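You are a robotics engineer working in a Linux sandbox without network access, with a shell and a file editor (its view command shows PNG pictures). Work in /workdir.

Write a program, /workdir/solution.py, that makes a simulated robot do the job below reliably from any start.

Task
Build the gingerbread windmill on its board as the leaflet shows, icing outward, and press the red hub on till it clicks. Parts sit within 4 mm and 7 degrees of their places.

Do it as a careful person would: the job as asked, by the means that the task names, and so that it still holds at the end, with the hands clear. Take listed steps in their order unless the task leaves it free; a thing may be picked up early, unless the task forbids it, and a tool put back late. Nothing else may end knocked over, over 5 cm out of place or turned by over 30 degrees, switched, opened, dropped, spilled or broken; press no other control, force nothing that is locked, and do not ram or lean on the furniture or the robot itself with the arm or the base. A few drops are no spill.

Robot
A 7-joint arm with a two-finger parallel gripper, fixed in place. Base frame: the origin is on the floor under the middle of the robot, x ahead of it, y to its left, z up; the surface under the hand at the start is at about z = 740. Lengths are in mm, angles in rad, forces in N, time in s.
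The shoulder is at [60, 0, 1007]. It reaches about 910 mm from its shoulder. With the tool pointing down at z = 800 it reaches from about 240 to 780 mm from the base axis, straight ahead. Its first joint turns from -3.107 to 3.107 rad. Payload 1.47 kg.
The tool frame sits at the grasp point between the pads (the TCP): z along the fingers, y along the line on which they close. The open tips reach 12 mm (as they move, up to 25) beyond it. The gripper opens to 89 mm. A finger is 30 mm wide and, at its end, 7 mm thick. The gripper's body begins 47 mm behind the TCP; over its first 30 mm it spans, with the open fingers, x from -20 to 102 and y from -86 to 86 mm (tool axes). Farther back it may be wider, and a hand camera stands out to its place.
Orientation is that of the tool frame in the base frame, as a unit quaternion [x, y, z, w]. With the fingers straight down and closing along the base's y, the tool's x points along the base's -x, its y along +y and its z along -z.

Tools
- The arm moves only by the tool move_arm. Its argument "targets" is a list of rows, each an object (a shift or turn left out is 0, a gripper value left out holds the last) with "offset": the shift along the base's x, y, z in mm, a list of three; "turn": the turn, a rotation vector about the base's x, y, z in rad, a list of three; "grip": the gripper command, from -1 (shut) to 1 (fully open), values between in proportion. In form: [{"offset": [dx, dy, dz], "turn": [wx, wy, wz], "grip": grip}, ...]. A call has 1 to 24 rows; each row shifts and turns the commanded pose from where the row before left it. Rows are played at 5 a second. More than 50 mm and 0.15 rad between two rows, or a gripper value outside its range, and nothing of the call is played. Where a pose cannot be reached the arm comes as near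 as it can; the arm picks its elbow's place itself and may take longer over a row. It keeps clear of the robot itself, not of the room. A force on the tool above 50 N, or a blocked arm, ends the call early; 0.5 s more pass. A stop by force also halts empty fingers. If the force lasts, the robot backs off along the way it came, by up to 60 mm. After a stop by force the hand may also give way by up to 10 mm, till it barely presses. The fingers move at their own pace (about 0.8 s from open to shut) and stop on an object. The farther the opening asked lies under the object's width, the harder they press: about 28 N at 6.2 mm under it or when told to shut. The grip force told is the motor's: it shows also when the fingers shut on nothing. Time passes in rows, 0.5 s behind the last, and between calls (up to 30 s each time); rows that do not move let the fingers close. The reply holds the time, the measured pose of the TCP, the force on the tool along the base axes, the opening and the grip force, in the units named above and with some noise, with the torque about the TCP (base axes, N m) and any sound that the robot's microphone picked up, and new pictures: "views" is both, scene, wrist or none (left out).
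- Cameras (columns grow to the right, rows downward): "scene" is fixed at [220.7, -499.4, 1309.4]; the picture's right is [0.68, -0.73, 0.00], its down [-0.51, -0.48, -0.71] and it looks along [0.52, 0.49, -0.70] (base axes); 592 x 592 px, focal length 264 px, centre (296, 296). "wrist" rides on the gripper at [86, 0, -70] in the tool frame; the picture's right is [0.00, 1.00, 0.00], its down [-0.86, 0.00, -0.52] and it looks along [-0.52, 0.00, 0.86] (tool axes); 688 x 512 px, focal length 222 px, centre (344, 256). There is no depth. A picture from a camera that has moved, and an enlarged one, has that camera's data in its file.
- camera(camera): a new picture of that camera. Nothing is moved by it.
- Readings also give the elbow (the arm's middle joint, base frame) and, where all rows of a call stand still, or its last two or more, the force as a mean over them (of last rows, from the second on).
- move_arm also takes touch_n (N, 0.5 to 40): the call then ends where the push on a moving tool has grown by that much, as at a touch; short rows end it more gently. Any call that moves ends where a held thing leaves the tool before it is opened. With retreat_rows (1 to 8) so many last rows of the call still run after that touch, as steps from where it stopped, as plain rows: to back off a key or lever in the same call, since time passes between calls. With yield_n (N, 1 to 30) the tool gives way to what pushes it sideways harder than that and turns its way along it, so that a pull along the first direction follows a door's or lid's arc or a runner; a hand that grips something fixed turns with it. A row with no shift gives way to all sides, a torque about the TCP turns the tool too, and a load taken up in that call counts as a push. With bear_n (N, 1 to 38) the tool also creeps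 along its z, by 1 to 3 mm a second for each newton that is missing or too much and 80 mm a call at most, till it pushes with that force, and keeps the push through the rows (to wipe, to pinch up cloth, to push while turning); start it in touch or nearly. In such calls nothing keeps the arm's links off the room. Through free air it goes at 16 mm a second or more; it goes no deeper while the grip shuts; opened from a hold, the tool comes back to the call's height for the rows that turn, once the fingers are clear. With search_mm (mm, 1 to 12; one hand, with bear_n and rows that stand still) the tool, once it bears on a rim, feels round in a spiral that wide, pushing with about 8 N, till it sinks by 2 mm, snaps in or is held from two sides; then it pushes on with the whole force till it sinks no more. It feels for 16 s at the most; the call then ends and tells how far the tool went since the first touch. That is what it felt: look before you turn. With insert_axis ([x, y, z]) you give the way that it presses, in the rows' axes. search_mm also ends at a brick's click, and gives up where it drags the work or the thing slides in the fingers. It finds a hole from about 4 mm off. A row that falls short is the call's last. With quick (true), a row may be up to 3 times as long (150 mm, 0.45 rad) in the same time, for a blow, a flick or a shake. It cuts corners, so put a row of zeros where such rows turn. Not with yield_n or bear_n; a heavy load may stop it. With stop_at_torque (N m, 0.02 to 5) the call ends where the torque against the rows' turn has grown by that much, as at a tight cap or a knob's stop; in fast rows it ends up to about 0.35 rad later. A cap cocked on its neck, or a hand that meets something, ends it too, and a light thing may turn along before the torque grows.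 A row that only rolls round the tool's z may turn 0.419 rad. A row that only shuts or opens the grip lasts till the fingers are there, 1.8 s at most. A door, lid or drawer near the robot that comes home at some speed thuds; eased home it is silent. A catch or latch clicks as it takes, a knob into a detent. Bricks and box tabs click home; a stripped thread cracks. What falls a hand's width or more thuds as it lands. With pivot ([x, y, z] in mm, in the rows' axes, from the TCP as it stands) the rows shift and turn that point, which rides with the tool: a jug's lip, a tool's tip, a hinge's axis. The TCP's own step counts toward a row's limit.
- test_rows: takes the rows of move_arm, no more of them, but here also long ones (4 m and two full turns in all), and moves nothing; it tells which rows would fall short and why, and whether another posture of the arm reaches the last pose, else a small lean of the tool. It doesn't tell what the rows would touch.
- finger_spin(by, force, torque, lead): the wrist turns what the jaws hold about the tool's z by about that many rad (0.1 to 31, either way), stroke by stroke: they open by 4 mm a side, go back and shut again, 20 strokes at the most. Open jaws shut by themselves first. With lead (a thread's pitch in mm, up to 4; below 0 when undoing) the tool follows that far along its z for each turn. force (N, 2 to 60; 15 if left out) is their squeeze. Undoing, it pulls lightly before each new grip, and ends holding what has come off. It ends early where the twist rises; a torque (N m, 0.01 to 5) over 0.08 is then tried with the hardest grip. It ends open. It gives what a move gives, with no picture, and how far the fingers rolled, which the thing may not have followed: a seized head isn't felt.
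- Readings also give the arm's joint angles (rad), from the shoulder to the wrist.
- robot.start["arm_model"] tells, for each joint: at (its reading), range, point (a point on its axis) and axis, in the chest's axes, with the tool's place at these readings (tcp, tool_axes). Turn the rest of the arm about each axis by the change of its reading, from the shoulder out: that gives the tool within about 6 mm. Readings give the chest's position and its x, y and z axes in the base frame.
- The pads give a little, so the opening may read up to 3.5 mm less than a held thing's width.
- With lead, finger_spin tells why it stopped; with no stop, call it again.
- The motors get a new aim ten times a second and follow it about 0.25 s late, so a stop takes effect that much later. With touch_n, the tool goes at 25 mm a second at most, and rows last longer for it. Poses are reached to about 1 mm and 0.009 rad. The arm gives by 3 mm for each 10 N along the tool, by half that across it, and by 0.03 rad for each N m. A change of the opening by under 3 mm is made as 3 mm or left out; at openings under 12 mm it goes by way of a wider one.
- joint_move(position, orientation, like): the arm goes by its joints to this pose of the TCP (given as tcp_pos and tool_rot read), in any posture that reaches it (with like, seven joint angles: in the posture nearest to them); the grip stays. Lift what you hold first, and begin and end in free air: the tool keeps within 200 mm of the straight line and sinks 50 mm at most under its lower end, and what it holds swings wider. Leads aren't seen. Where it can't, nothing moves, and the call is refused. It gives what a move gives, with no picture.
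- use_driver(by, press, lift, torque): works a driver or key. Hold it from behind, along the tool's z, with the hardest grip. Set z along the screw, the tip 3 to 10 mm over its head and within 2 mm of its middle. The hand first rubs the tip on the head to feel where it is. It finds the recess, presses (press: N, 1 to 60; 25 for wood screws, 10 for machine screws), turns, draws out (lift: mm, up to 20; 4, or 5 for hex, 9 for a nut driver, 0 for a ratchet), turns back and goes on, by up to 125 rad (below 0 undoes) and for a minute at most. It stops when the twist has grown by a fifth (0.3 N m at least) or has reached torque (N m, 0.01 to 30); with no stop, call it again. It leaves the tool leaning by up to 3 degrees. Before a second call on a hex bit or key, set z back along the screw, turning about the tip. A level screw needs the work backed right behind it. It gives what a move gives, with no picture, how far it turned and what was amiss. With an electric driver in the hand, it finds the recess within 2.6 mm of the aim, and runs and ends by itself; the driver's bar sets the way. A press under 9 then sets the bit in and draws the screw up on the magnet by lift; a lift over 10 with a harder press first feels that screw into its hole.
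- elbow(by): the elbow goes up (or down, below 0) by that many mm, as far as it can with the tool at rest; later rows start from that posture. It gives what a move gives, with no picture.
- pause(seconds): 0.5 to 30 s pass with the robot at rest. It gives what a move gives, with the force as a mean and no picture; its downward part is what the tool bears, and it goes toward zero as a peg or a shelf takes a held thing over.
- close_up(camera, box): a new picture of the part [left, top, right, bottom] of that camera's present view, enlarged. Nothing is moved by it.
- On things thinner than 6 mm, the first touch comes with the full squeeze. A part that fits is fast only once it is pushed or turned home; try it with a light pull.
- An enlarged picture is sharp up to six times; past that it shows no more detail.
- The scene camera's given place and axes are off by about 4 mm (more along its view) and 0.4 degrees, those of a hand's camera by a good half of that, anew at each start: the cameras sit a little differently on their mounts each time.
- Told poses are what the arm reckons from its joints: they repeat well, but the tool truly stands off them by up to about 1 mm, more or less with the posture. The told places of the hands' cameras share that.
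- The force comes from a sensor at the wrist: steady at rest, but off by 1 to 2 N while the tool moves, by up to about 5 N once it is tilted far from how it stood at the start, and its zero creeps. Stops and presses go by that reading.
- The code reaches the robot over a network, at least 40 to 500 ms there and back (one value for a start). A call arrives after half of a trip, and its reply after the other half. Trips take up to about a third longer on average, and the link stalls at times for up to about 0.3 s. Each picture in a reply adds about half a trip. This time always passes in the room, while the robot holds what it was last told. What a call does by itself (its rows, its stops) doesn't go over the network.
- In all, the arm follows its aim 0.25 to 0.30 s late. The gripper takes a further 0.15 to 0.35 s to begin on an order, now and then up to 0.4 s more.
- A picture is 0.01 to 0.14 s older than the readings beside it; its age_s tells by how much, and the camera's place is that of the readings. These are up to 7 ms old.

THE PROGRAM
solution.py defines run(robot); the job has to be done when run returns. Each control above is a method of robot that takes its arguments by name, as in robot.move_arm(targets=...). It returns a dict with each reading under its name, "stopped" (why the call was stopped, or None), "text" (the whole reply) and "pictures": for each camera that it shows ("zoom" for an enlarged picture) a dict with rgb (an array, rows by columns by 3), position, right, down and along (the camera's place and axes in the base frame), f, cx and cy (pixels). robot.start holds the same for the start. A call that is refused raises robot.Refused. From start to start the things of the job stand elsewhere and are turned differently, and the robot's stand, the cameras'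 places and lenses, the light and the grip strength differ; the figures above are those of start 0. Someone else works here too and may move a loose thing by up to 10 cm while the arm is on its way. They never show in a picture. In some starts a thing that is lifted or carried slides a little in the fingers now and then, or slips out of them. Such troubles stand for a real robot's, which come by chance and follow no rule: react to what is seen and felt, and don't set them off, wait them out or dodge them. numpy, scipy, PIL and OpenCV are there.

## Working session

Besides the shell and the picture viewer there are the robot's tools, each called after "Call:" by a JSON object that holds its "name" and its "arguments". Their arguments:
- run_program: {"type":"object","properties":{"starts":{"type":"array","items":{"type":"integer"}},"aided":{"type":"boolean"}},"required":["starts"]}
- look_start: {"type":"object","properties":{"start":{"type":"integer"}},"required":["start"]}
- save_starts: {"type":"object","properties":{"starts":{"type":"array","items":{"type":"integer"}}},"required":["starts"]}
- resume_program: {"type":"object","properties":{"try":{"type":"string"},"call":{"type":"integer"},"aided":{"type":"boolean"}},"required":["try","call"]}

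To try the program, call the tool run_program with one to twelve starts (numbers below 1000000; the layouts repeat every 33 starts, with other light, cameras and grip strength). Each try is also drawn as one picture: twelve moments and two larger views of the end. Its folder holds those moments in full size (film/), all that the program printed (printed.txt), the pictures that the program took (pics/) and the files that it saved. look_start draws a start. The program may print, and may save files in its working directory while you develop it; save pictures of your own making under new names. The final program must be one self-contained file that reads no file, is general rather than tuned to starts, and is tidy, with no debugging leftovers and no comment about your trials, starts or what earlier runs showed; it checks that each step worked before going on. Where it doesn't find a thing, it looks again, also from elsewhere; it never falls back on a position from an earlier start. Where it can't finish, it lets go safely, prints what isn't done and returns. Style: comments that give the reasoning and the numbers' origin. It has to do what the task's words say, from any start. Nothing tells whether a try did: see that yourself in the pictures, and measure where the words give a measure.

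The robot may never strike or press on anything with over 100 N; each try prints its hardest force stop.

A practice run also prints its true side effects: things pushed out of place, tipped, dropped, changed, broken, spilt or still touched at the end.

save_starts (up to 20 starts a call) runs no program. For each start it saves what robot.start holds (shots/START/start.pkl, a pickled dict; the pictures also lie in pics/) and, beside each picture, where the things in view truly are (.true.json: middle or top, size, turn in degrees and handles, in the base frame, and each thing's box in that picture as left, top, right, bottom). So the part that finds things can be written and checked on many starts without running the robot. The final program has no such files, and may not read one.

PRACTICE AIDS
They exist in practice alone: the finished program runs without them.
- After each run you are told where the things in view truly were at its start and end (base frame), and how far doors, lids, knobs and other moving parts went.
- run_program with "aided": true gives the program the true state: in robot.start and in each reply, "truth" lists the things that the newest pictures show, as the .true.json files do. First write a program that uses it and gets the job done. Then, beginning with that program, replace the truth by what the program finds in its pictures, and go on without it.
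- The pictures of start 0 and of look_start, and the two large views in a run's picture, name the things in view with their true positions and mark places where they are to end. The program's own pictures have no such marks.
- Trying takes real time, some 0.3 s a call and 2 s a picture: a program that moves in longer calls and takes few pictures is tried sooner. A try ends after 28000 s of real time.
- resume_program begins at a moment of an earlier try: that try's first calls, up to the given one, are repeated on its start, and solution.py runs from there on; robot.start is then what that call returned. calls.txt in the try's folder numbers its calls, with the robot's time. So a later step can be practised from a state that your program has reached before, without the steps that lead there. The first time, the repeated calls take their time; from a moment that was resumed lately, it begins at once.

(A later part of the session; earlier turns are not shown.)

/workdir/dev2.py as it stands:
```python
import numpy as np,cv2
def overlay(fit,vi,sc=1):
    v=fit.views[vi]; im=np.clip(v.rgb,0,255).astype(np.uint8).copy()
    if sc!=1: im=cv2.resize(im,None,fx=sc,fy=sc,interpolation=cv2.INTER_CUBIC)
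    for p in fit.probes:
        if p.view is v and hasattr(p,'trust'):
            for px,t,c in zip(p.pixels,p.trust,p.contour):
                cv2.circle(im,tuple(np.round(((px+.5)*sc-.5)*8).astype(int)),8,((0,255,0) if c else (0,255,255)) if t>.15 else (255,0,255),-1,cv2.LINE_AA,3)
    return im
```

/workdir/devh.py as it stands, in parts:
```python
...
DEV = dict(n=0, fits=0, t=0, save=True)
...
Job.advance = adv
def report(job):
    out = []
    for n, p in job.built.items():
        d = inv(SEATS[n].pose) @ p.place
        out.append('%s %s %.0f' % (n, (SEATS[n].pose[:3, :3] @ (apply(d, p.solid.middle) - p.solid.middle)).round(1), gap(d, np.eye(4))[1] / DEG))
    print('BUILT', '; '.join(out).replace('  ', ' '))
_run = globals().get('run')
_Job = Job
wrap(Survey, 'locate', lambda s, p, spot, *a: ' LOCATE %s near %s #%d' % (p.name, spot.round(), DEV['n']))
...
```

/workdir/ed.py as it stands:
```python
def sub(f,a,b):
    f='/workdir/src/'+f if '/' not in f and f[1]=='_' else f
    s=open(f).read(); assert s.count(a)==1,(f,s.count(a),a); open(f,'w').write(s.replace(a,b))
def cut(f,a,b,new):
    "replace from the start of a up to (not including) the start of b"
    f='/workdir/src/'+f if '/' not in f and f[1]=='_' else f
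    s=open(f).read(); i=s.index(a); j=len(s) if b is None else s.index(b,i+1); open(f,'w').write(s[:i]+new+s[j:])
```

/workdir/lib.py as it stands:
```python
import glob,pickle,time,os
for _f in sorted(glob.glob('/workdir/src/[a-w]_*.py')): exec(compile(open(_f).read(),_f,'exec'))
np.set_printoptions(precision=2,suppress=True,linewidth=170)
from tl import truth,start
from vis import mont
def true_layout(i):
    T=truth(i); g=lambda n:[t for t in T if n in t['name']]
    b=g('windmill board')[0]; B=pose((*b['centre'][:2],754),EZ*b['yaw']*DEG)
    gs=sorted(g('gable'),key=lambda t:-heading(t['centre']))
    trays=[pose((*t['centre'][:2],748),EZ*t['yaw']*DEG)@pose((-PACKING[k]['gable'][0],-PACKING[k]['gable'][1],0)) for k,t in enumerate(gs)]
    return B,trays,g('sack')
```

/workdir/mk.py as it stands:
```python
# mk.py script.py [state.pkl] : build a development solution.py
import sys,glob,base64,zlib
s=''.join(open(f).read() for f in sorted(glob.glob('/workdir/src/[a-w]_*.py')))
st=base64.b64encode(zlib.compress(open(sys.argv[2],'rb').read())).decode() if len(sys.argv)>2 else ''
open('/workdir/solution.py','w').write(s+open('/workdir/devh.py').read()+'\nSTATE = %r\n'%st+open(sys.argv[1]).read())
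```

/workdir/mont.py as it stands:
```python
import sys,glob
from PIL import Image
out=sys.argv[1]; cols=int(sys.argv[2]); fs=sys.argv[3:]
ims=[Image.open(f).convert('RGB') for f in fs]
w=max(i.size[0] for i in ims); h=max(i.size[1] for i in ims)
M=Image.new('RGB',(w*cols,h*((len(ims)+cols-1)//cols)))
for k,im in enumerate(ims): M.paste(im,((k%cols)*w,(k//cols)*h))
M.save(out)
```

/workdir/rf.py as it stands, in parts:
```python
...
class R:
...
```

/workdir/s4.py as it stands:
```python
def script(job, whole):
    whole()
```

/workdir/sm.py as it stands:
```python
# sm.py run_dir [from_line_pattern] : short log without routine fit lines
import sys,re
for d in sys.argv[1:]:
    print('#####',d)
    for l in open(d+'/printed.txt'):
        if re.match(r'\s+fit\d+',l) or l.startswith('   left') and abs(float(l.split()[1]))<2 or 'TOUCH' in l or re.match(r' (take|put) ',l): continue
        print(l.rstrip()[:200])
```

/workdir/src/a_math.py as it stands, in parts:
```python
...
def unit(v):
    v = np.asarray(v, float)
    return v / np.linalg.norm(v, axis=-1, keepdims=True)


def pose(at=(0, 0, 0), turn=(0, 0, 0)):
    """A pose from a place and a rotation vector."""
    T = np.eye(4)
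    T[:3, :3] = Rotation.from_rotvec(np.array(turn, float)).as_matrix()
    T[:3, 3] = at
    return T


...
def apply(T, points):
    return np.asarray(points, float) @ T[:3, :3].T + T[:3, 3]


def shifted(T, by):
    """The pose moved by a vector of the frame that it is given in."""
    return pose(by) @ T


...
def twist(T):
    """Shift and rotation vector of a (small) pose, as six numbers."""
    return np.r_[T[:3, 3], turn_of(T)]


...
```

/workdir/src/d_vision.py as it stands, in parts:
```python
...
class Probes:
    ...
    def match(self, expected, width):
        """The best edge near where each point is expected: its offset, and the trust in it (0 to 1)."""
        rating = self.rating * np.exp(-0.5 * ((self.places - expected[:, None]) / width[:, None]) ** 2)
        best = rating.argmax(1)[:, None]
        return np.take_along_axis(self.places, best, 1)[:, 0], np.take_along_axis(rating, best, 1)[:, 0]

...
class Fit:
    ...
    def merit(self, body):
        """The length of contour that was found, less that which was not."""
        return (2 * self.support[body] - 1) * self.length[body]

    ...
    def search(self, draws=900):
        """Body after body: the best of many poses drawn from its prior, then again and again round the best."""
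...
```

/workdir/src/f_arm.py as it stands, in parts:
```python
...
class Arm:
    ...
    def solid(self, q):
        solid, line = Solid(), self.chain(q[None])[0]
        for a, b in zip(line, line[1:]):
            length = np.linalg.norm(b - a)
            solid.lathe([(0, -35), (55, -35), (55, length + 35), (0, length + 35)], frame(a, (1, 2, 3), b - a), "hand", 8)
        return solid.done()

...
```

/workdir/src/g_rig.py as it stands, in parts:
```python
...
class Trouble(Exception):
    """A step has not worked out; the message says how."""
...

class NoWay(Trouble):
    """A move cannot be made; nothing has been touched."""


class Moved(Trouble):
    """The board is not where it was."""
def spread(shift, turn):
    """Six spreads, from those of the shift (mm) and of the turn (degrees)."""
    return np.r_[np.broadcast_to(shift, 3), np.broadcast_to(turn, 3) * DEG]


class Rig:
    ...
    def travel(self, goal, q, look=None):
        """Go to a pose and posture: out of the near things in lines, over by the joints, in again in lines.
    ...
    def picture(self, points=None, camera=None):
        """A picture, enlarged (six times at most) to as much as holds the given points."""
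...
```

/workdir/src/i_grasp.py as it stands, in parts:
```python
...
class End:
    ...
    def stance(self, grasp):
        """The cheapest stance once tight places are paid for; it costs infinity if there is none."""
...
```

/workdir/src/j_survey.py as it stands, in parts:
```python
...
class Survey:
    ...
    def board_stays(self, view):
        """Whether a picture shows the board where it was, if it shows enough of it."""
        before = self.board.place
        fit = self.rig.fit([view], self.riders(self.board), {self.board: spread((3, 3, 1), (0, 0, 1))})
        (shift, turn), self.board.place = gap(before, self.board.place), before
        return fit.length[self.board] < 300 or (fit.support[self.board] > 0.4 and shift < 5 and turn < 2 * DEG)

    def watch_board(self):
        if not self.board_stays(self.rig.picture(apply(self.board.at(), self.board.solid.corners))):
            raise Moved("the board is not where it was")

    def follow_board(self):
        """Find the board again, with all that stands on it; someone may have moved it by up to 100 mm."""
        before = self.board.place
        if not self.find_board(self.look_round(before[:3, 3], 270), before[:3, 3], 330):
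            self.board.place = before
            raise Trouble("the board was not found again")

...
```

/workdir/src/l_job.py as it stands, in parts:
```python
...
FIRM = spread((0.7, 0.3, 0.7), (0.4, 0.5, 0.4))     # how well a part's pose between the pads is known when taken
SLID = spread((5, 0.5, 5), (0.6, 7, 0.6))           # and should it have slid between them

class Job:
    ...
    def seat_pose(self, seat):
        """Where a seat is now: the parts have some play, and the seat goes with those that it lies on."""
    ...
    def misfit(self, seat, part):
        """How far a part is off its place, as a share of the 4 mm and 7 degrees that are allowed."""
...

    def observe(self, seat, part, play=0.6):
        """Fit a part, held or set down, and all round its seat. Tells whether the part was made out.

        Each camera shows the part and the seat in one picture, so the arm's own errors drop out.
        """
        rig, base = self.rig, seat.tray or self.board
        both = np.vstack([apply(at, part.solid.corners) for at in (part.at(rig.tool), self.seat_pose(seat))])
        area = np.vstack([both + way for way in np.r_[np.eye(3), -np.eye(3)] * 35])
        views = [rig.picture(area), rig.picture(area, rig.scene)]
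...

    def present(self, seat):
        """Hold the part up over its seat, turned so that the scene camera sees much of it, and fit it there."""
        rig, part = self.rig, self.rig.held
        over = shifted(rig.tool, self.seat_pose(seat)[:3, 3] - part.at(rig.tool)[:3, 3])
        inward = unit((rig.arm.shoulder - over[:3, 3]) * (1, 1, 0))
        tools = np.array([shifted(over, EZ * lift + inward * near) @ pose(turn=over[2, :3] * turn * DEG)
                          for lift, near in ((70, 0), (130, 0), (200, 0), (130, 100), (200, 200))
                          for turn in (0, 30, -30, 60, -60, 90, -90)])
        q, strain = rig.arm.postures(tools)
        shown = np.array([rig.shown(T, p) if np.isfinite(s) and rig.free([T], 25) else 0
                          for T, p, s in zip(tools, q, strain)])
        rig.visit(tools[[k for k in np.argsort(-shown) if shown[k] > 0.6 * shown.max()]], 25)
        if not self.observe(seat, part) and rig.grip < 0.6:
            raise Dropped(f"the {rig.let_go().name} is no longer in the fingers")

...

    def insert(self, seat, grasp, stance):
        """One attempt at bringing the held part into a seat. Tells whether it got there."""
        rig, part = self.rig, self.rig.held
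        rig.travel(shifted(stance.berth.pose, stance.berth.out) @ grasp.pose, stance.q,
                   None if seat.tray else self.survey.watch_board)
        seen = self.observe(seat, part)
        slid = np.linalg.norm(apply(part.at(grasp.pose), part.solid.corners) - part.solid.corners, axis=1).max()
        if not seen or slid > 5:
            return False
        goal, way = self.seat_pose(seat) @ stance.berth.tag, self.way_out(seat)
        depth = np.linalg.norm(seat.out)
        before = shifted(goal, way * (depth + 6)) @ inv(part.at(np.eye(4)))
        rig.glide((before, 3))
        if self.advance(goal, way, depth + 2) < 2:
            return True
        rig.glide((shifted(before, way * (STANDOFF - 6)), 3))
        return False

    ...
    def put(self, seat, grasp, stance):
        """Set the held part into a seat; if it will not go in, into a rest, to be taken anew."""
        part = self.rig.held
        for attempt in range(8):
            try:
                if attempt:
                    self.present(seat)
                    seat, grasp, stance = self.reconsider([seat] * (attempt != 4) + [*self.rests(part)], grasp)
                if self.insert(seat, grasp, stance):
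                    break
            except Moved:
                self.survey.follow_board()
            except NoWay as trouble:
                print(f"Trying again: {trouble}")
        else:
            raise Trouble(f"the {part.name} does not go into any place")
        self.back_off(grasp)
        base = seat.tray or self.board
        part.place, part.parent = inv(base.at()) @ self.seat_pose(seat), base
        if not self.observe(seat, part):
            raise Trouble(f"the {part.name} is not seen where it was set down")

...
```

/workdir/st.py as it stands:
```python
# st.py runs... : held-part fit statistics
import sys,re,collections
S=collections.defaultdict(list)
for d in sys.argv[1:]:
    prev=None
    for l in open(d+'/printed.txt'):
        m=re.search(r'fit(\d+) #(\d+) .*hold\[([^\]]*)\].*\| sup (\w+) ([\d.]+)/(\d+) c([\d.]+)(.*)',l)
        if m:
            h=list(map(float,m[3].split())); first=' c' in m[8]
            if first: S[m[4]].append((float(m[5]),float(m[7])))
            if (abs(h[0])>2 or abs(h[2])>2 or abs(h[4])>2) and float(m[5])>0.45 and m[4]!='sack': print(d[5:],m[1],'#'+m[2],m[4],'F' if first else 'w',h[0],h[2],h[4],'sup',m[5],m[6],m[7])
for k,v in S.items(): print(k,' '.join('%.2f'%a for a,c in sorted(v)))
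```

```bash
cd /workdir; cat > /tmp/e.py <<'E'
import sys; sys.path.insert(0,'/workdir')
from ed import *
cut('l_job.py','''    def observe(self, seat, part''','''    def present(self''','''    def observe(self, seat, part, play=0.6, whole=False):
        """Fit a part, held or set down, and all round its seat. Tells whether the part was made out.

        Each camera shows the part and the seat in one picture, so the arm's own errors drop out.
        """
        rig, base = self.rig, seat.tray or self.board
        both = np.vstack([apply(at, part.solid.corners) for at in (part.at(rig.tool), self.seat_pose(seat))])
        area = np.vstack([both + way for way in np.r_[np.eye(3), -np.eye(3)] * 35])
        views = [rig.picture(None if whole else area), rig.picture(area, rig.scene)]
        if whole and not self.survey.board_stays(views[0]):
            raise Moved("the board is not where it was")
        others = [t for t in rig.things if t.parent is base and t is not part]
        free = {base: spread((1.2, 1.2, 0.7), (0.1, 0.1, 0.3)), rig.scene: spread(1, 0.05)}
        if not seat.tray:
            anchors = [self.built[a] for a in seat.anchors]
            free.update({t: spread((play, play, 0.2), 0.7 * play) if t in anchors else spread(0.3, 0.25) for t in others})
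        mover = rig.hold if part is rig.held else part
        before = {body: body.place for body in [mover, *free]}
        fit = rig.fit(views, [part, base] + others, {**free, mover: FIRM if part is rig.held else spread(1, 1)})
        if not seat.tray and fit.support[base] < 0.4:
            for body, place in before.items():
                body.place = place
            raise Moved("the board is not where it was")
        return self.cast_about(views, part, mover, before[mover], fit)

    def cast_about(self, views, part, mover, expected, fit):
        """Try poses farther off, which have to explain clearly more of the contour than the fit at hand.

        The icing repeats every 11 to 13 mm, so a held part is tried at every 8 mm that it may have slid down.
        """
        rig, best = self.rig, mover.place
        doubt, guesses = spread(4, 5), [(0, 0)]
        if part is rig.held:
            doubt, guesses = SLID, [(slid, 0) for slid in (0, 8, 16, 24)] + [(0, a) for a in (20, -20, 45, -45, 70, -70)]
        down = unit(-mover.at(rig.tool)[2, :3] * (1, 0, 1) + 1e-3 * EZ)
        for slid, swung in guesses:
            if (slid and fit.support[part] > 0.85) or (swung and fit.support[part] > 0.55):
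                break
            mover.place = expected @ pose(down * slid, EY * swung * DEG)
            for _ in range(2):
                wide = rig.fit(views, [part], {mover: doubt})
            if wide.merit(part) > fit.merit(part) + 5 + 0.02 * fit.length[part]:
                fit, best = wide, mover.place
        mover.place = best if fit.support[part] > 0.45 else expected
        return fit.support[part] > 0.45

''')
sub('l_job.py','SLID = spread((5, 0.5, 5), (0.6, 7, 0.6))  ','SLID = spread((4, 0.5, 4), (0.6, 5, 0.6))  ')
E
python3 /tmp/e.py; cat > t13.py <<'E'
# replay cast_about on saved observe fits: t13.py run fitno...
import sys
from rf import *
import types
def go(d,n,verbose=False):
    r=R('runs/%s/fit%03d.pkl'%(d,n)); hold=r.by['hold']; part=r.seen[0]; exp=hold.place
    r.fit(); rig=types.SimpleNamespace(held=part,tool=r.views[0].tool); log=[]
    tw=lambda:(twist(inv(exp)@hold.place)*[1,1,1,57.3,57.3,57.3])[[0,2,4]].round(1)
    def fit(v,s,f,**o):
        F=Fit(v,s,f,lambda v:r.things+v.robot,**o); log.append('%s%.2f/%d'%(tw(),F.support[part],F.merit(part))); return F
    rig.fit=fit; first='%s%.2f/%d'%(tw(),r.f.support[part],r.f.merit(part))
    t=time.time(); ok=Job.cast_about(types.SimpleNamespace(rig=rig),r.views,part,hold,exp,r.f)
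    print(d,n,part.name,first,'->',tw(),ok,'%.0fs'%(time.time()-t),'|',' '.join(log[1::2][:4]).replace('  ',' '))
for a in sys.argv[1:]:
    d,ns=a.split(':')
    for n in ns.split(','): go(d,int(n))
E
grep -n "hold\[" runs/028_start7/printed.txt | grep "board\|tray" | grep -v "sack" | awk '{print $2}' | tr '\n' ' '; echo;  grep -n "hold\[" runs/028_start5/printed.txt | grep "board\|tray" | grep -v "sack" | awk '{print $2}' | tr '\n' ' '
```

```text
fit20 fit26 fit28 fit31 fit33 fit36 fit38 fit41 fit43 fit45 fit48 fit50 fit52 fit55 fit61 fit67 fit73 fit79 fit85 fit90 fit96 fit106 fit113 fit119 fit125 fit128 fit131 fit138 fit144 fit150 fit153 fit156 fit158 fit162 fit168 fit174 
fit20 fit23 fit27 fit33 fit39 fit45 fit51 fit57 fit62 fit68 fit78 fit82 fit86 fit102 fit108 fit114 fit120 fit126 fit139 fit147 fit153 
```

```bash
cd /workdir; (python3 t13.py 028_start7:26,28,31,45,125,128,131,150,153,156,158,174 > /tmp/o1 &  python3 t13.py 028_start5:20,23,78,82,86,139,147 023_start1:10,13,32,91,94,97 > /tmp/o2; wait); cat /tmp/o1 /tmp/o2 | sed 's/  */ /g; s/\[ /[/g'
```

```text
028_start7 26 wall [3.6 1. 0.7]0.38/-353 -> [4.1 16.6 0.4] True 2s | [-7.2 16.5 0.8]0.48/-73 [4.1 16.6 0.4]0.96/1350
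028_start7 28 wall [0.7 0.4 0.1]0.59/275 -> [0.7 12.5 0.1] True 2s | [0.7 0.5 0.1]0.59/285 [0.7 12.5 0.1]0.93/1392
028_start7 31 wall [-0.4 0.2 -0.1]0.61/325 -> [-0.2 12.3 -0. ] True 2s | [-0.4 0.1 -0.2]0.62/329 [-0.2 12.3 -0. ]0.95/1319
028_start7 45 wall [-0. 3.3 1.7]0.60/208 -> [0. 15.5 2. ] True 3s | [-1.4 4. 2.2]0.62/272 [-1.3 4. 2.2]0.62/268 [0. 15.5 2. ]0.84/790 [0.6 26.9 2.1]0.65/337
028_start7 125 fork [-0. 0.1 -0. ]0.75/79 -> [-2.8 2.8 0.7] True 1s | [-2.8 2.8 0.7]0.90/123
028_start7 128 fork [-0.5 -2.2 1.8]0.63/207 -> [-0.5 -2.2 1.8] True 4s | [-0.9 -2.1 2.5]0.63/199 [-0.9 -2.1 2.5]0.64/210 [-2.1 13.8 1.6]0.26/-420 [-5.7 18.3 8.3]0.27/-409
028_start7 131 fork [-0.1 -0.1 0.1]0.87/115 -> [-1.1 1. 1.3] True 1s | [-1.1 1. 1.3]0.92/130
028_start7 150 point [0.4 1. 0. ]0.30/-367 -> [-1.2 6.5 -0.2] True 4s | [-1.2 6.5 -0.2]0.73/423 [-1.2 6.5 -0.2]0.73/420 [-1.2 6.6 -0.2]0.73/423 [-4.9 20.9 3.5]0.37/-269
028_start7 153 point [0. -0.2 0. ]0.74/469 -> [0. -0.2 0. ] True 5s | [0. -0.2 -0. ]0.74/476 [0. -0.2 -0. ]0.74/472 [0. -0.2 0. ]0.74/469 [0.8 20.6 -0.9]0.28/-480
028_start7 156 point [0.2 0.4 0.1]0.76/480 -> [0.2 0.4 0.1] True 4s | [0.2 0.5 0.2]0.76/477 [0.2 0.5 0.2]0.76/476 [0.2 0.5 0.2]0.75/474 [-3. 14.6 3.6]0.38/-244
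028_start7 158 point [0.2 1.3 0.1]0.30/-406 -> [-0.1 8.6 0.6] True 5s | [-0.1 8.6 0.6]0.74/493 [-0.2 8.6 0.6]0.74/487 [-0.2 8.6 0.6]0.74/490 [3.3 22.6 -2.7]0.28/-466
028_start7 174 fence [-0.4 0.3 -0.1]0.49/-2 -> [-3.4 3.3 -0. ] True 2s | [-3.4 3.3 -0. ]0.74/70 [-3.4 3.3 -0. ]0.74/69 [-4. 13.4 1.8]0.30/-82 [-2.3 33.7 1.2]0.37/-70
028_start5 20 wall [0.3 0.3 1. ]0.64/133 -> [1.3 6.9 3.4] True 1s | [1.3 6.9 3.4]0.94/456
028_start5 23 wall [-1.3 -0.4 1.6]0.62/186 -> [0.4 5.7 1.8] True 1s | [0.4 5.7 1.8]0.91/636
028_start5 78 roof [-0.1 0. -0. ]0.42/-30 -> [-4. 30. -2.9] True 3s | [-3.5 4.3 -0.8]0.55/17 [-3.3 17.3 -2.2]0.73/81 [-3.5 19.8 -0.4]0.81/106 [-4. 30. -2.9]0.89/118
028_start5 82 roof [1.4 -0. 0. ]0.24/-192 -> [4.4 18.6 8.2] True 2s | [1.7 -0.1 8.1]0.44/-47 [4.4 18.6 8.2]0.96/332
028_start5 86 roof [0.4 0.4 -0.2]0.83/104 -> [-0.8 1.6 -0.7] True 1s | [-0.8 1.6 -0.7]0.90/123
028_start5 139 point [0.2 0.7 -0.2]0.64/116 -> [0.8 0.3 -0.4] True 4s | [0.8 0.2 -0.4]0.68/183 [0.8 0.3 -0.4]0.68/183 [0.8 0.3 -0.4]0.67/208 [7.9 21.6 -3. ]0.56/58
028_start5 147 fence [-1.2 1.1 0.2]0.85/301 -> [-1. 1.3 0.5] True 2s | [-1. 1.3 0.5]0.87/313 [-1. 1.3 0.5]0.87/315
023_start1 10 wall [-0.3 -0.2 -0.1]0.62/50 -> [-2.4 3.3 1.5] True 3s | [-4.4 -2. 0.6]0.72/102 [-2.4 3.3 1.5]0.80/134 [1.4 5.3 -2.7]0.66/69 [-1.5 22.8 -4.7]0.60/38
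023_start1 13 wall [2.5 1.9 2.1]0.80/556 -> [2.5 1.9 2.1] True 3s | [2.7 3.1 2.4]0.79/548 [2.7 3.1 2.4]0.79/550 [2.6 3. 2.4]0.79/547 [2.7 3.1 2.4]0.79/548
023_start1 32 gable [0.4 -1.3 0.1]0.76/388 -> [0.4 -1.3 0.1] True 4s | [0.1 -3.1 0.2]0.73/335 [0.1 -3.1 0.3]0.72/334 [0.6 -2.1 -0.1]0.75/377 [4.8 5.8 -1.7]0.53/48
023_start1 91 point [-0.1 0.2 -0.2]0.51/4 -> [-4.1 4.3 1.6] True 3s | [-4.1 4.3 1.6]0.60/53 [-4.2 9.4 0.1]0.57/35 [-3.8 15.2 -1.9]0.56/33 [-4.7 25.9 -4.3]0.56/35
023_start1 94 point [0.2 0.5 0.1]0.30/-258 -> [2.6 -4.2 -1.8] True 4s | [2.6 -4.2 -1.8]0.61/127 [-4.2 9.1 4.1]0.31/-260 [-6.6 15.7 4.3]0.34/-228 [-6.8 15.8 4.6]0.34/-231
023_start1 97 point [0.4 0.3 0.2]0.68/60 -> [-3.6 25. -3.4] True 3s | [-3.2 3.1 -2.3]0.73/69 [-4.5 9.3 -0.6]0.76/83 [-5.3 16.6 -4.7]0.77/83 [-3.6 25. -3.4]0.77/91
```

```bash
cd /workdir; cat > /tmp/a.py <<'E'
import sys; sys.path.insert(0,'/workdir')
from rf import *
import re
for d in sys.argv[1:]:
  out=[]
  for l in open('runs/%s/printed.txt'%d):
    m=re.search(r'fit(\d+) #.*hold\[.*sup \w+ .* (board|tray) ',l)
    if not m: continue
    n=int(m[1])
    if d=='028_start7' and (28<n<55 or n>215) or d=='028_start5' and n>180: continue
    r=R('runs/%s/fit%03d.pkl'%(d,n)); hold=r.by['hold']; part=r.seen[0]
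    r.fit(); r.fit(seen=[part],free={hold:SLID},reset=False); F=r.f
    L=[sum(p.span@p.contour for p in F.probes if p.view is v) for v in r.views]
    out.append('%d %s %d/%d s%.2f,%.2f,%.1f'%(n,part.name,*L,F.spread[hold][0],F.spread[hold][2],F.spread[hold][4]*57.3))
  print(d,' | '.join(out))
E
(python3 /tmp/a.py 028_start7 > /tmp/o1 & python3 /tmp/a.py 028_start5 > /tmp/o2; wait); cat /tmp/o1 /tmp/o2
```

```text
028_start7 20 wall 195/519 s0.07,0.13,0.1 | 26 wall 206/1221 s0.10,0.13,0.1 | 28 wall 212/1387 s0.07,0.10,0.1 | 55 wall 187/1023 s0.24,0.16,0.1 | 61 wall 205/1229 s0.07,0.09,0.1 | 67 gable 163/483 s0.25,0.18,0.2 | 73 gable 217/1065 s0.21,0.14,0.2 | 79 axle 265/220 s0.16,0.21,0.2 | 85 sail 158/1186 s0.23,0.27,0.1 | 90 hub 75/52 s0.91,0.25,4.8 | 96 hub 72/39 s0.62,1.06,3.5 | 106 roof 152/110 s0.25,0.37,0.3 | 113 roof 142/1642 s0.09,0.04,0.1 | 119 stick 341/307 s0.10,0.12,0.2 | 125 fork 157/0 s1.31,1.56,1.1 | 128 fork 160/612 s0.16,0.12,0.3 | 131 fork 158/0 s1.16,1.41,1.0 | 138 fork 153/430 s0.27,0.24,0.3 | 144 point 156/463 s0.31,0.16,0.4 | 150 point 154/778 s0.23,0.15,0.2 | 153 point 152/831 s0.18,0.10,0.2 | 156 point 154/776 s0.23,0.14,0.2 | 158 point 162/865 s0.16,0.11,0.2 | 162 point 163/805 s0.21,0.14,0.2 | 168 fence 92/313 s0.25,0.26,0.4 | 174 fence 60/87 s0.59,0.54,0.5 | 212 sack 122/84 s0.27,0.27,0.6
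028_start5 20 wall 215/310 s0.22,0.27,0.2 | 23 wall 206/565 s0.08,0.13,0.1 | 27 wall 217/306 s0.21,0.25,0.2 | 33 wall 209/731 s0.15,0.14,0.1 | 39 gable 256/1243 s0.12,0.11,0.1 | 45 gable 312/639 s0.12,0.10,0.1 | 51 axle 262/87 s0.16,0.18,0.5 | 57 sail 169/2156 s0.08,0.09,0.0 | 62 hub 75/0 s1.79,2.03,4.8 | 68 hub 72/31 s0.73,0.99,3.5 | 78 roof 131/52 s2.20,2.13,1.4 | 82 roof 142/228 s0.23,0.88,0.5 | 86 roof 100/54 s1.97,1.90,0.8 | 102 roof 136/1094 s0.18,0.09,0.1 | 108 stick 332/246 s0.13,0.15,0.2 | 114 fork 158/309 s0.22,0.21,0.4 | 120 fork 149/534 s0.17,0.17,0.3 | 126 point 161/363 s0.39,0.24,0.4 | 139 point 160/342 s0.68,0.50,0.6 | 147 fence 76/346 s0.13,0.21,0.4 | 153 fence 79/306 s0.13,0.27,0.4 | 176 sack 124/41 s0.43,0.48,1.0
```

```bash
cd /workdir; cat > /tmp/e.py <<'E'
import sys; sys.path.insert(0,'/workdir')
from ed import *
sub('l_job.py','def observe(self, seat, part, play=0.6, whole=False):','def observe(self, seat, part, play=0.6, whole=False, bold=False):')
sub('l_job.py','return self.cast_about(views, part, mover, before[mover], fit)','return self.cast_about(views, part, mover, before[mover], fit, bold)')
sub('l_job.py','def cast_about(self, views, part, mover, expected, fit):','def cast_about(self, views, part, mover, expected, fit, bold):')
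sub('l_job.py','''it may have slid down.
        """
        rig, best = self.rig, mover.place
''','''it may have slid down.
        Seen only edge-on, a part fits anywhere along the line of sight; such a pose is a reason to look
        again, and is believed only if `bold`.
        """
        rig, near, best = self.rig, mover.place, mover.place
''')
sub('l_job.py','''        mover.place = best if fit.support[part] > 0.45 else expected
        return fit.support[part] > 0.45
''','''        found, sure = fit.support[part] > 0.45, bold or fit.spread[mover][:3].max() < 0.8
        mover.place = (best if sure else near) if found else expected
        return found and (sure or gap(near, best)[0] < 2)
''')
sub('l_job.py','if not self.observe(seat, part) and rig.grip < 0.6:','if not self.observe(seat, part, bold=True) and rig.grip < 0.6:')
cut('l_job.py','    def insert(self, seat, grasp, stance):','''        goal, way = self.seat_pose(seat) @ stance.berth.tag''','''    def insert(self, seat, grasp, stance, wary):
        """One attempt at bringing the held part into a seat. Tells whether it got there."""
        rig, part = self.rig, self.rig.held

        def check(whole=False):
            seen = self.observe(seat, part, whole=whole)
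            slid = np.linalg.norm(apply(part.at(grasp.pose), part.solid.corners) - part.solid.corners, axis=1).max()
            if slid > 5 or (wary and not seen):
                raise Slid(f"the {part.name} may have slid in the fingers")

        rig.travel(shifted(stance.berth.pose, stance.berth.out) @ grasp.pose, stance.q, lambda: check(not seat.tray))
        check()
''')
sub('l_job.py','if self.insert(seat, grasp, stance):','if self.insert(seat, grasp, stance, wary=attempt == 0):')
sub('l_job.py','            except NoWay as trouble:\n','            except (NoWay, Slid) as trouble:\n')
sub('g_rig.py','class NoWay(Trouble):','''class Slid(Trouble):
    """The part does not sit in the fingers as it was taken."""


class NoWay(Trouble):''')
cut('j_survey.py','    def watch_board','    def follow_board','')
sub('l_job.py','''        if not self.observe(seat, part):
            raise Trouble(f"the {part.name} is not seen where it was set down")''','''        if not self.observe(seat, part) or not (seat.tray or self.misfit(seat, part) < 1):
            raise Trouble(f"the {part.name} is not seen where it was set down")''')
E
python3 /tmp/e.py; cat t9.py; python3 mk.py s4.py; awk '/== roof at call 311/,/== left roof/' runs/028_start5/printed.txt | cut -c1-200 | head -24
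```

```text
# plan-only check: python3 t9.py [-pMM] [-v] layouts
from fake import *
V='-v' in sys.argv; pull=[float(a[2:]) for a in sys.argv if a.startswith('-p')]
for i in (int(a) for a in sys.argv[1:] if a[0]!='-'):
    job=world(i); rig=job.rig; t0=time.time(); out=[]
    if pull: job.board.place=shifted(job.board.place,-pull[0]*unit((job.board.place[:3,3]-rig.arm.shoulder)*(1,1,0)))
    for step in STEPS:
        while seats:=[s for s in step if s.name not in job.built]:
            t=time.time()
            try:
                part,seat,w=job.choose(seats)
                if V: print(i,'%-12s cost %.2f (g %.2f p %.2f d %.2f) at'%(seat.name,w.cost,w.grasp.cost,w.pick.cost,w.drop.cost),w.grasp.pose[:3,3],'depth %.0f tilt %.0f %.0f'%(w.grasp.depth,tilt(w.pick.berth.pose@w.grasp.pose),tilt(w.drop.berth.pose@w.grasp.pose)),'%.1fs'%(time.time()-t))
                if w.cost>2.2 or (seat.tray and seat.kind!='hub'): out.append('%s %s %.1f'%(seat.kind,seat.name[:4],w.cost))
            except Trouble as e:
                seat=max(seats,key=lambda s:gap(job.seat_pose(s),pose(rig.arm.shoulder))[0]); part=[p for p in job.survey.parts if p.name==seat.kind and p not in job.built.values()][0]
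                out.append('!! %s'%seat.name)
            part.place,part.parent=seat.pose,seat.tray or job.board
            if not seat.tray: job.built[seat.name]=part
    print(i,'%.0fs'%(time.time()-t0),'; '.join(out),flush=True)
== roof at call 311 t 518
 take roof g 0.01 at [-10.   0.  67.] depth 32 cost 0.00 tilt 0 q [ 0.4   0.51  0.    1.81  0.    0.82 -1.02]
  fit76 #317 tray[-0.0 0.1 0.3 -0.1 0.0 -0.2] | sup tray 0.38/1516 c0.95 roof 0.98/210 c0.91 0.3s
 put right roof cost 0.29 tilt 35 q [ 0.14 -0.12 -0.16  2.56  0.9   0.18  0.45]
  fit77 #325 board[0.6 -0.0 0.0 0.0 -0.0 0.0] | sup board 0.95/2580 c0.97 gable 0.50/228 c0.87 0.5s
  fit78 #329 hold[-0.1 0.5 0.0 -0.2 -0.0 0.2] | sup roof 0.42/182 c0.59 board 0.78/1756 c0.99 0.9s
  fit79 #329 hold[-3.0 0.4 3.9 -0.3 -0.7 -0.3] | sup roof 0.53/181 c0.62 0.3s
  fit80 #329 hold[-1.5 0.0 1.5 -0.0 -0.8 -0.3] | sup roof 0.57/182 c0.64 0.3s
  fit81 #329 hold[-0.9 0.0 0.9 0.1 -0.5 -0.2] | sup roof 0.57/185 c0.64 0.3s
 PRESENT
  fit82 #335 hold[1.4 -0.1 -0.0 -0.2 0.0 -0.1] | sup roof 0.23/373 c0.69 board 0.82/3383 c0.97 0.8s
  fit83 #335 hold[4.4 -0.3 18.2 -0.3 8.1 0.5] | sup roof 0.95/360 c0.90 0.3s
  fit84 #335 hold[-0.0 -0.2 0.3 0.0 0.2 0.2] | sup roof 0.96/361 c0.91 0.3s
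  fit85 #338 board[0.7 0.5 0.4 0.0 0.0 -0.0] | sup board 0.95/2343 c0.98 gable 0.70/236 c0.89 0.5s
  fit86 #342 scene[-0.0 -0.9 1.0 -0.0 -0.0 0.0]; hold[0.4 -0.0 0.4 0.0 -0.2 0.1] | sup roof 0.84/154 c0.80 board 0.81/1716 c0.99 0.8s
  fit87 #342 hold[-0.6 -0.1 1.4 0.0 -0.6 0.2] | sup roof 0.90/155 c0.81 0.3s
  fit88 #342 hold[-0.4 -0.1 0.4 -0.0 -0.2 0.1] | sup roof 0.89/154 c0.82 0.3s
   left -0.1 open 6.4
  fit89 #351 roof[-0.4 -1.2 0.2 -1.4 0.2 -0.3] | sup roof 0.32/331 c0.54 board 0.80/2015 c0.99 0.7s
  fit90 #351 roof[2.0 10.0 4.3 1.7 -2.9 2.3] | sup roof 0.35/224 c0.91 0.3s
  fit91 #351 roof[-1.7 -0.3 2.9 -0.5 -0.5 1.4] | sup roof 0.39/235 c0.92 0.3s
  fit92 #351 roof[-2.1 -0.9 3.0 -1.1 -0.4 1.8] | sup roof 0.47/236 c0.91 0.3s
== roof at call 352 t 577
 take roof g 0.37 at [ 9.29  0.   81.24] depth 23 cost 0.17 tilt 47 q [-0.28 -0.17  0.01  2.57  1.29  0.68 -0.21]
```

```bash
cd /workdir; (nohup python3 t9.py 2 8 9 20 22 25 28 32 15 > /tmp/p1 2>&1 &) ; awk '/== roof at call 352/,/== left roof/' runs/028_start5/printed.txt | cut -c1-160 | head -12; ls runs/028_start5/fit09[3-9].jpg; python3 mont.py v/a.png 1 runs/028_start5/fit089.jpg runs/028_start5/fit093.jpg
```

```text
== roof at call 352 t 577
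 take roof g 0.37 at [ 9.29  0.   81.24] depth 23 cost 0.17 tilt 47 q [-0.28 -0.17  0.01  2.57  1.29  0.68 -0.21]
  fit93 #358 board[-0.2 -0.3 0.1 -0.1 0.0 0.0] | sup board 0.88/1300 c1.00 gable 0.95/113 c0.93 0.4s
Trying again: the roof is not where it was seen
 LOCATE roof near [536. -27. 882.] #358
  fit94 #369 roof[10.6 -9.5 0.6 0.1 4.2 -5.6] | sup roof 0.66/4166 c0.60 0.7s
  fit95 #369 roof[-0.0 -0.0 0.0 -0.1 -0.0 -0.0] | sup roof 0.66/4165 c0.60 0.7s
  fit96 #369 roof[10.7 -9.6 0.4 -0.0 4.2 -5.7] | sup roof 0.66/4166 c0.60 0.7s
  fit97 #369 roof[-0.0 -0.0 0.0 -0.1 -0.0 -0.0] | sup roof 0.66/4165 c0.60 0.7s
  fit98 #369 roof[-0.5 -0.1 1.1 0.1 0.1 0.0] | sup roof 0.96/4341 c0.68 0.7s
  fit99 #369 roof[0.0 0.0 -0.0 0.0 0.0 0.0] | sup roof 0.96/4341 c0.68 0.7s
== left roof at call 370 t 605
runs/028_start5/fit093.jpg
runs/028_start5/fit094.jpg
runs/028_start5/fit095.jpg
runs/028_start5/fit096.jpg
runs/028_start5/fit097.jpg
runs/028_start5/fit098.jpg
runs/028_start5/fit099.jpg
```

View /workdir/v/a.png

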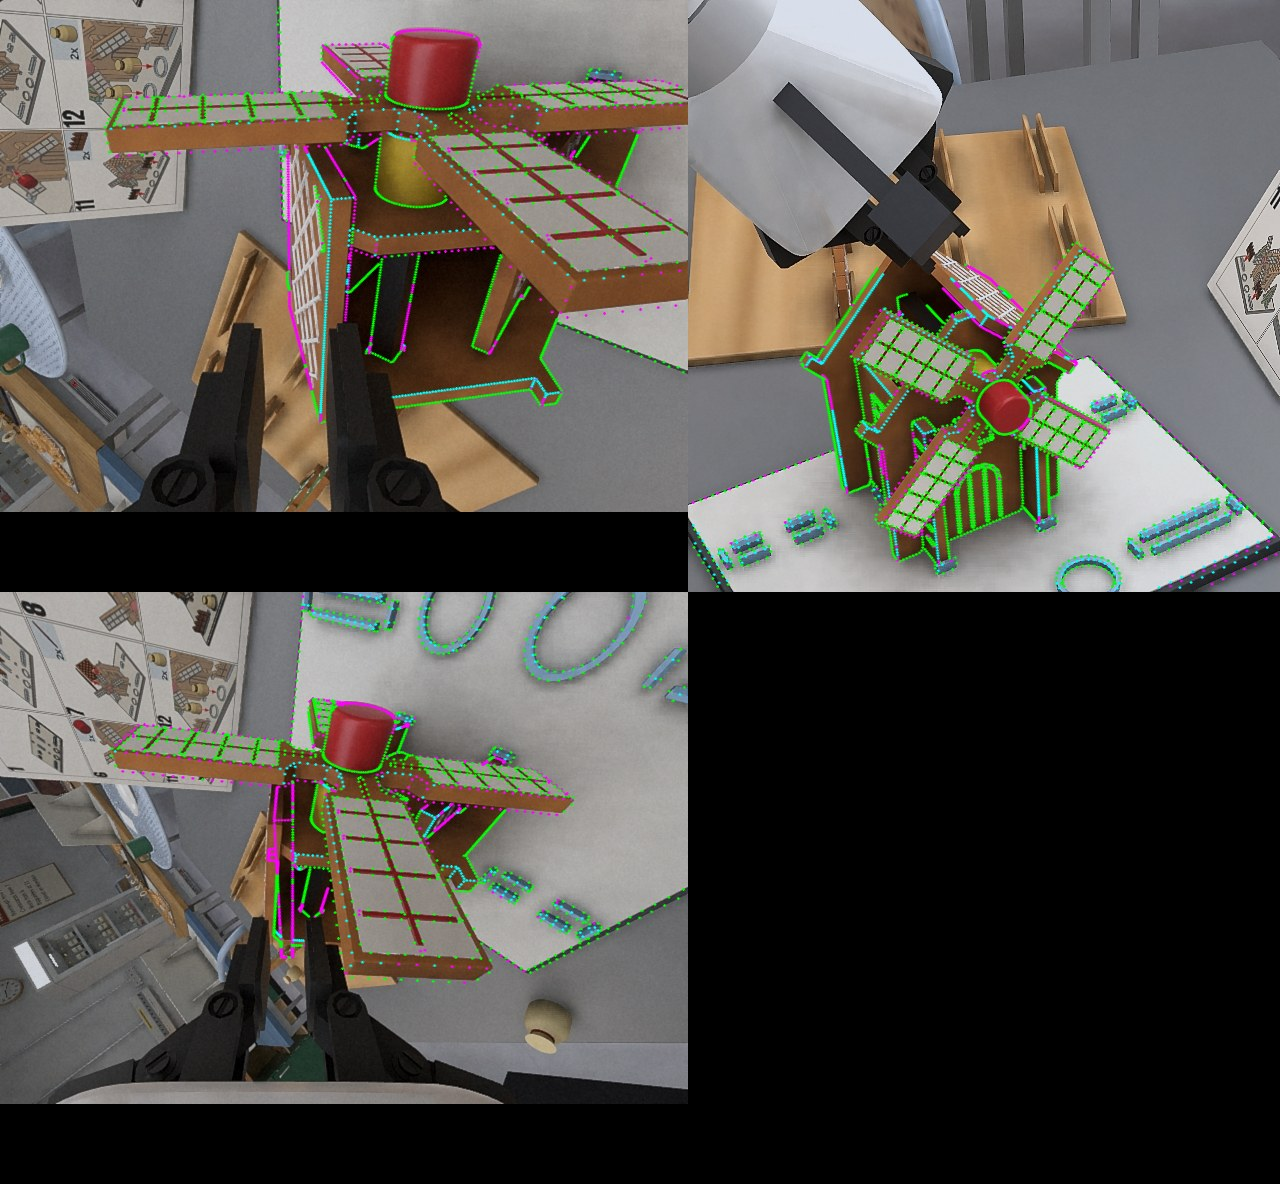

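```bash
cd /workdir
python3 - <<'E'
import sys; sys.path.insert(0,'/workdir')
from ed import *
sub('/workdir/devh.py','''    report(job)
    print('END call', DEV['n'], 't', DEV['t'])''','''    report(job)
    print('END call', DEV['n'], 't', DEV['t'])
    for l in SUMMARY[-12:]: _print(l)
    _print(' ' * max(0, 2600 - sum(len(l) for l in SUMMARY[-12:])))
SUMMARY = []; _print = print
def print(*a):
    s = ' '.join(str(x) for x in a); _print(s)
    if re.match('Trying|Giving|Not done|The |END|Traceback', s): SUMMARY.append(s[:100] if s[:5] != 'Trace' else s[-500:])''')
E
python3 mk.py s4.py
```

```text
(no output)
```

Call:
{"name": "run_program", "arguments": {"starts": [6,10,11,13]}}

```text
start 6: the program ran to its end; ended at 1856 s after 898 calls; force stops 0; side effects: none; picture: runs/034_start6/film.png
truly, at the start (base frame, mm): iced windmill board middle [452.0, -18.0, 750.0], turned -89.0 degrees; gingerbread wall middle [549.0, 385.0, 798.0], turned -89.0 degrees; gingerbread gable middle [633.0, 400.0, 823.0], turned -89.0 degrees; gingerbread roof middle [552.0, 235.0, 785.0], turned -89.0 degrees; forked gingerbread tree middle [463.0, 408.0, 784.0], turned -89.0 degrees; pointed gingerbread tree middle [465.0, 308.0, 794.0], turned -89.0 degrees; gingerbread fence middle [468.0, 208.0, 769.0], turned -89.0 degrees; marzipan sack middle [269.0, 109.0, 759.0], turned -101.0 degrees; gingerbread wall middle [613.0, -302.0, 798.0], turned -91.0 degrees; gingerbread gable middle [610.0, -457.0, 823.0], turned -91.0 degrees; gingerbread roof middle [525.0, -455.0, 785.0], turned -91.0 degrees; forked gingerbread tree middle [528.0, -305.0, 784.0], turned -91.0 degrees; pointed gingerbread tree middle [439.0, -474.0, 794.0], turned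 -91.0 degrees; gingerbread fence middle [359.0, -462.0, 769.0], turned -91.0 degrees; marzipan sack middle [306.0, 259.0, 759.0], turned 130.0 degrees; gingerbread sail cross middle [637.0, 234.0, 822.0], turned -89.0 degrees
truly, at the end (base frame, mm): iced windmill board middle [452.0, -18.0, 750.0], turned -89.0 degrees; gingerbread wall middle [482.0, -52.0, 804.0], turned 1.0 degrees; gingerbread gable middle [446.0, -18.0, 829.0], turned -89.0 degrees; pointed gingerbread tree middle [494.0, 91.0, 800.0], turned 1.0 degrees; gingerbread fence middle [379.0, -122.0, 775.0], turned 91.0 degrees; marzipan sack middle [266.0, 103.0, 759.0], turned -103.0 degrees; gingerbread wall middle [482.0, 16.0, 804.0], turned -179.0 degrees; gingerbread gable middle [518.0, -18.0, 829.0], turned 91.0 degrees; gingerbread roof middle [482.0, 14.0, 882.0], turned -180.0 degrees; forked gingerbread tree middle [494.0, 91.0, 790.0], turned -89.0 degrees; gingerbread fence middle [374.0, 83.0, 775.0], turned 91.0 degrees; marzipan sack middle [308.0, 259.0, 759.0], turned 134.0 degrees; gingerbread sail cross middle [416.0, -19.0, 871.0], turned 90.0 degrees; liquorice axle middle [464.0, -18.0, 872.0], turned -89.0 degrees; striped ridge stick middle [482.0, -18.0, 913.0], turned -90.0 degrees; red hub sweet middle [404.0, -19.0, 871.0], turned -89.0 degrees
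 way to the sack
Trying again: the fingers met something on their way to the sack
Trying again: the fingers met something on their way to the sack
Trying again: the fingers met something on their way to the sack
Trying again: the fingers met something on their way to the sack
Trying again: the fingers met something on their way to the sack
Trying again: the fingers met something on their way to the sack
Trying again: the fingers met something on their way to the sack
Giving up: the left sack does not stay in its place
Not done: left sack not in its place, right sack not in its place
END call 897 t 1856.4

start 10: the program ran to its end; ended at 2147 s after 981 calls; force stops 0; side effects: none; picture: runs/034_start10/film.png
truly, at the start (base frame, mm): iced windmill board middle [390.0, 38.0, 750.0], turned -93.0 degrees; gingerbread wall middle [471.0, 436.0, 798.0], turned -93.0 degrees; gingerbread gable middle [556.0, 445.0, 823.0], turned -93.0 degrees; gingerbread roof middle [464.0, 286.0, 785.0], turned -93.0 degrees; forked gingerbread tree middle [387.0, 465.0, 784.0], turned -93.0 degrees; pointed gingerbread tree middle [382.0, 365.0, 794.0], turned -93.0 degrees; gingerbread fence middle [378.0, 265.0, 769.0], turned -93.0 degrees; marzipan sack middle [413.0, 537.0, 759.0], turned 33.0 degrees; gingerbread wall middle [532.0, -213.0, 798.0], turned -89.0 degrees; gingerbread gable middle [536.0, -368.0, 823.0], turned -89.0 degrees; gingerbread roof middle [451.0, -370.0, 785.0], turned -89.0 degrees; forked gingerbread tree middle [447.0, -220.0, 784.0], turned -89.0 degrees; pointed gingerbread tree middle [366.0, -392.0, 794.0], turned -89.0 degrees; gingerbread fence middle [286.0, -384.0, 769.0], turned -89.0 degrees; marzipan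 sack middle [291.0, 421.0, 767.0], turned -156.0 degrees; gingerbread sail cross middle [548.0, 279.0, 822.0], turned -93.0 degrees
truly, at the end (base frame, mm): iced windmill board middle [390.0, 38.0, 750.0], turned -93.0 degrees; gingerbread wall middle [419.0, 2.0, 804.0], turned -3.0 degrees; gingerbread gable middle [457.0, 34.0, 829.0], turned 87.0 degrees; forked gingerbread tree middle [441.0, 143.0, 790.0], turned -93.0 degrees; pointed gingerbread tree middle [441.0, 143.0, 800.0], turned -3.0 degrees; gingerbread fence middle [321.0, 144.0, 775.0], turned -93.0 degrees; marzipan sack middle [413.0, 537.0, 759.0], turned 33.0 degrees; gingerbread wall middle [423.0, 70.0, 804.0], turned 177.0 degrees; gingerbread gable middle [385.0, 38.0, 829.0], turned -93.0 degrees; gingerbread roof middle [422.0, 68.0, 882.0], turned 177.0 degrees; gingerbread fence middle [309.0, -61.0, 776.0], turned -93.0 degrees; marzipan sack middle [290.0, 420.0, 767.0], turned -156.0 degrees; gingerbread sail cross middle [356.0, 39.0, 871.0], turned 177.0 degrees; striped ridge stick middle [422.0, 36.0, 913.0], turned -93.0 degrees; red hub sweet middle [342.0, 39.0, 871.0], turned -94.0 degrees; biscuit drying board middle [425.0, 364.0, 752.0], turned -93.0 degrees
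 way to the sack
Trying again: the fingers met something on their way to the sack
Trying again: the fingers met something on their way to the sack
Trying again: the fingers met something on their way to the sack
Trying again: the fingers met something on their way to the sack
Trying again: the fingers met something on their way to the sack
Trying again: the fingers met something on their way to the sack
Trying again: the fingers met something on their way to the sack
Giving up: the left sack does not stay in its place
Not done: left sack not in its place, right sack not in its place
END call 981 t 2147.0

start 11: the program ran to its end; ended at 280 s after 142 calls; force stops 0; side effects: none; picture: runs/034_start11/film.png
truly, at the start (base frame, mm): iced windmill board middle [488.0, -49.0, 750.0], turned 13.0 degrees; gingerbread wall middle [449.0, 333.0, 798.0], turned -89.0 degrees; gingerbread gable middle [534.0, 348.0, 823.0], turned -89.0 degrees; gingerbread roof middle [451.0, 183.0, 785.0], turned -89.0 degrees; forked gingerbread tree middle [364.0, 357.0, 784.0], turned -89.0 degrees; pointed gingerbread tree middle [365.0, 257.0, 794.0], turned -89.0 degrees; gingerbread fence middle [367.0, 157.0, 769.0], turned -89.0 degrees; marzipan sack middle [424.0, 486.0, 759.0], turned 122.0 degrees; gingerbread wall middle [619.0, -381.0, 798.0], turned -105.0 degrees; gingerbread gable middle [580.0, -531.0, 823.0], turned -105.0 degrees; gingerbread roof middle [498.0, -509.0, 785.0], turned -105.0 degrees; forked gingerbread tree middle [535.0, -364.0, 784.0], turned -105.0 degrees; pointed gingerbread tree middle [410.0, -507.0, 794.0], turned -105.0 degrees; gingerbread fence middle [335.0, -477.0, 769.0], turned -105.0 degrees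; marzipan sack middle [343.0, 454.0, 759.0], turned 100.0 degrees; gingerbread sail cross middle [536.0, 182.0, 822.0], turned -89.0 degrees
truly, at the end (base frame, mm): iced windmill board middle [488.0, -49.0, 750.0], turned 13.0 degrees; gingerbread wall middle [495.0, 286.0, 785.0], turned -90.0 degrees; gingerbread gable middle [537.0, 348.0, 823.0], turned -89.0 degrees; gingerbread roof middle [451.0, 183.0, 785.0], turned -89.0 degrees; forked gingerbread tree middle [364.0, 357.0, 784.0], turned -89.0 degrees; pointed gingerbread tree middle [365.0, 257.0, 794.0], turned -89.0 degrees; gingerbread fence middle [367.0, 157.0, 769.0], turned -89.0 degrees; marzipan sack middle [424.0, 486.0, 759.0], turned 122.0 degrees; gingerbread wall middle [619.0, -381.0, 798.0], turned -105.0 degrees; gingerbread gable middle [580.0, -531.0, 823.0], turned -105.0 degrees; gingerbread roof middle [498.0, -509.0, 785.0], turned -105.0 degrees; forked gingerbread tree middle [535.0, -364.0, 784.0], turned -105.0 degrees; pointed gingerbread tree middle [410.0, -507.0, 794.0], turned -105.0 degrees; gingerbread fence middle [335.0, -477.0, 769.0], turned -105.0 degrees; marzipan sack middle [343.0, 454.0, 759.0], turned 100.0 degrees; gingerbread sail cross middle [536.0, 182.0, 822.0], turned -89.0 degrees
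 in its place, right wall not in its place, front gable not in its place, bac
END call 142 t 279.8

start 13: the program ran to its end; ended at 1635 s after 956 calls; force stops 0; side effects: none; picture: runs/034_start13/film.png
truly, at the start (base frame, mm): iced windmill board middle [531.0, -45.0, 750.0], turned 172.0 degrees; gingerbread wall middle [549.0, 438.0, 798.0], turned -96.0 degrees; gingerbread gable middle [635.0, 443.0, 823.0], turned -96.0 degrees; gingerbread roof middle [534.0, 289.0, 785.0], turned -96.0 degrees; forked gingerbread tree middle [467.0, 472.0, 784.0], turned -96.0 degrees; pointed gingerbread tree middle [457.0, 373.0, 794.0], turned -96.0 degrees; gingerbread fence middle [447.0, 273.0, 769.0], turned -96.0 degrees; marzipan sack middle [350.0, 434.0, 767.0], turned 97.0 degrees; gingerbread wall middle [615.0, -310.0, 798.0], turned -97.0 degrees; gingerbread gable middle [597.0, -464.0, 823.0], turned -97.0 degrees; gingerbread roof middle [512.0, -454.0, 785.0], turned -97.0 degrees; forked gingerbread tree middle [530.0, -305.0, 784.0], turned -97.0 degrees; pointed gingerbread tree middle [425.0, -464.0, 794.0], turned -97.0 degrees; gingerbread fence middle [347.0, -444.0, 769.0], turned -97.0 degrees; marzipan sack middle [287.0, 213.0, 759.0], turned -148.0 degrees; gingerbread sail cross middle [618.0, 278.0, 822.0], turned -96.0 degrees
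truly, at the end (base frame, mm): iced windmill board middle [531.0, -45.0, 750.0], turned 172.0 degrees; gingerbread wall middle [562.0, -80.0, 804.0], turned 82.0 degrees; gingerbread gable middle [523.0, -111.0, 829.0], turned -8.0 degrees; gingerbread roof middle [560.0, -80.0, 881.0], turned 82.0 degrees; forked gingerbread tree middle [632.0, -105.0, 790.0], turned 172.0 degrees; pointed gingerbread tree middle [632.0, -105.0, 800.0], turned -99.0 degrees; gingerbread fence middle [441.0, 43.0, 775.0], turned 172.0 degrees; marzipan sack middle [335.0, 439.0, 763.0], turned 111.0 degrees; gingerbread wall middle [494.0, -69.0, 804.0], turned -98.0 degrees; gingerbread gable middle [533.0, -39.0, 829.0], turned 171.0 degrees; gingerbread roof middle [496.0, -70.0, 882.0], turned -98.0 degrees; forked gingerbread tree middle [419.0, -74.0, 790.0], turned 172.0 degrees; pointed gingerbread tree middle [420.0, -73.0, 800.0], turned -98.0 degrees; gingerbread fence middle [643.0, 15.0, 775.0], turned -8.0 degrees; marzipan sack middle [286.0, 213.0, 759.0], turned -150.0 degrees; gingerbread sail cross middle [538.0, -10.0, 871.0], turned 171.0 degrees
 way to the sack
Trying again: the fingers met something on their way to the sack
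Trying again: the fingers met something on their way to the sack
Trying again: the fingers met something on their way to the sack
Trying again: the fingers met something on their way to the sack
Trying again: the fingers met something on their way to the sack
Trying again: the fingers met something on their way to the sack
Trying again: the fingers met something on their way to the sack
Giving up: the left sack does not stay in its place
Not done: left sack not in its place, right sack not in its place
END call 956 t 1635.1
```

```bash
cat /tmp/p1
```

```text
2 100s !! right point; !! right fence
8 101s !! front gable
9 128s sack rest 1.4
20 89s sack righ 2.8
22 80s !! right sack
25 76s !! back gable; !! right fork; !! left fork
28 59s 
32 56s gable back 2.8; fence righ 2.4
15 53s fork left 2.3
```

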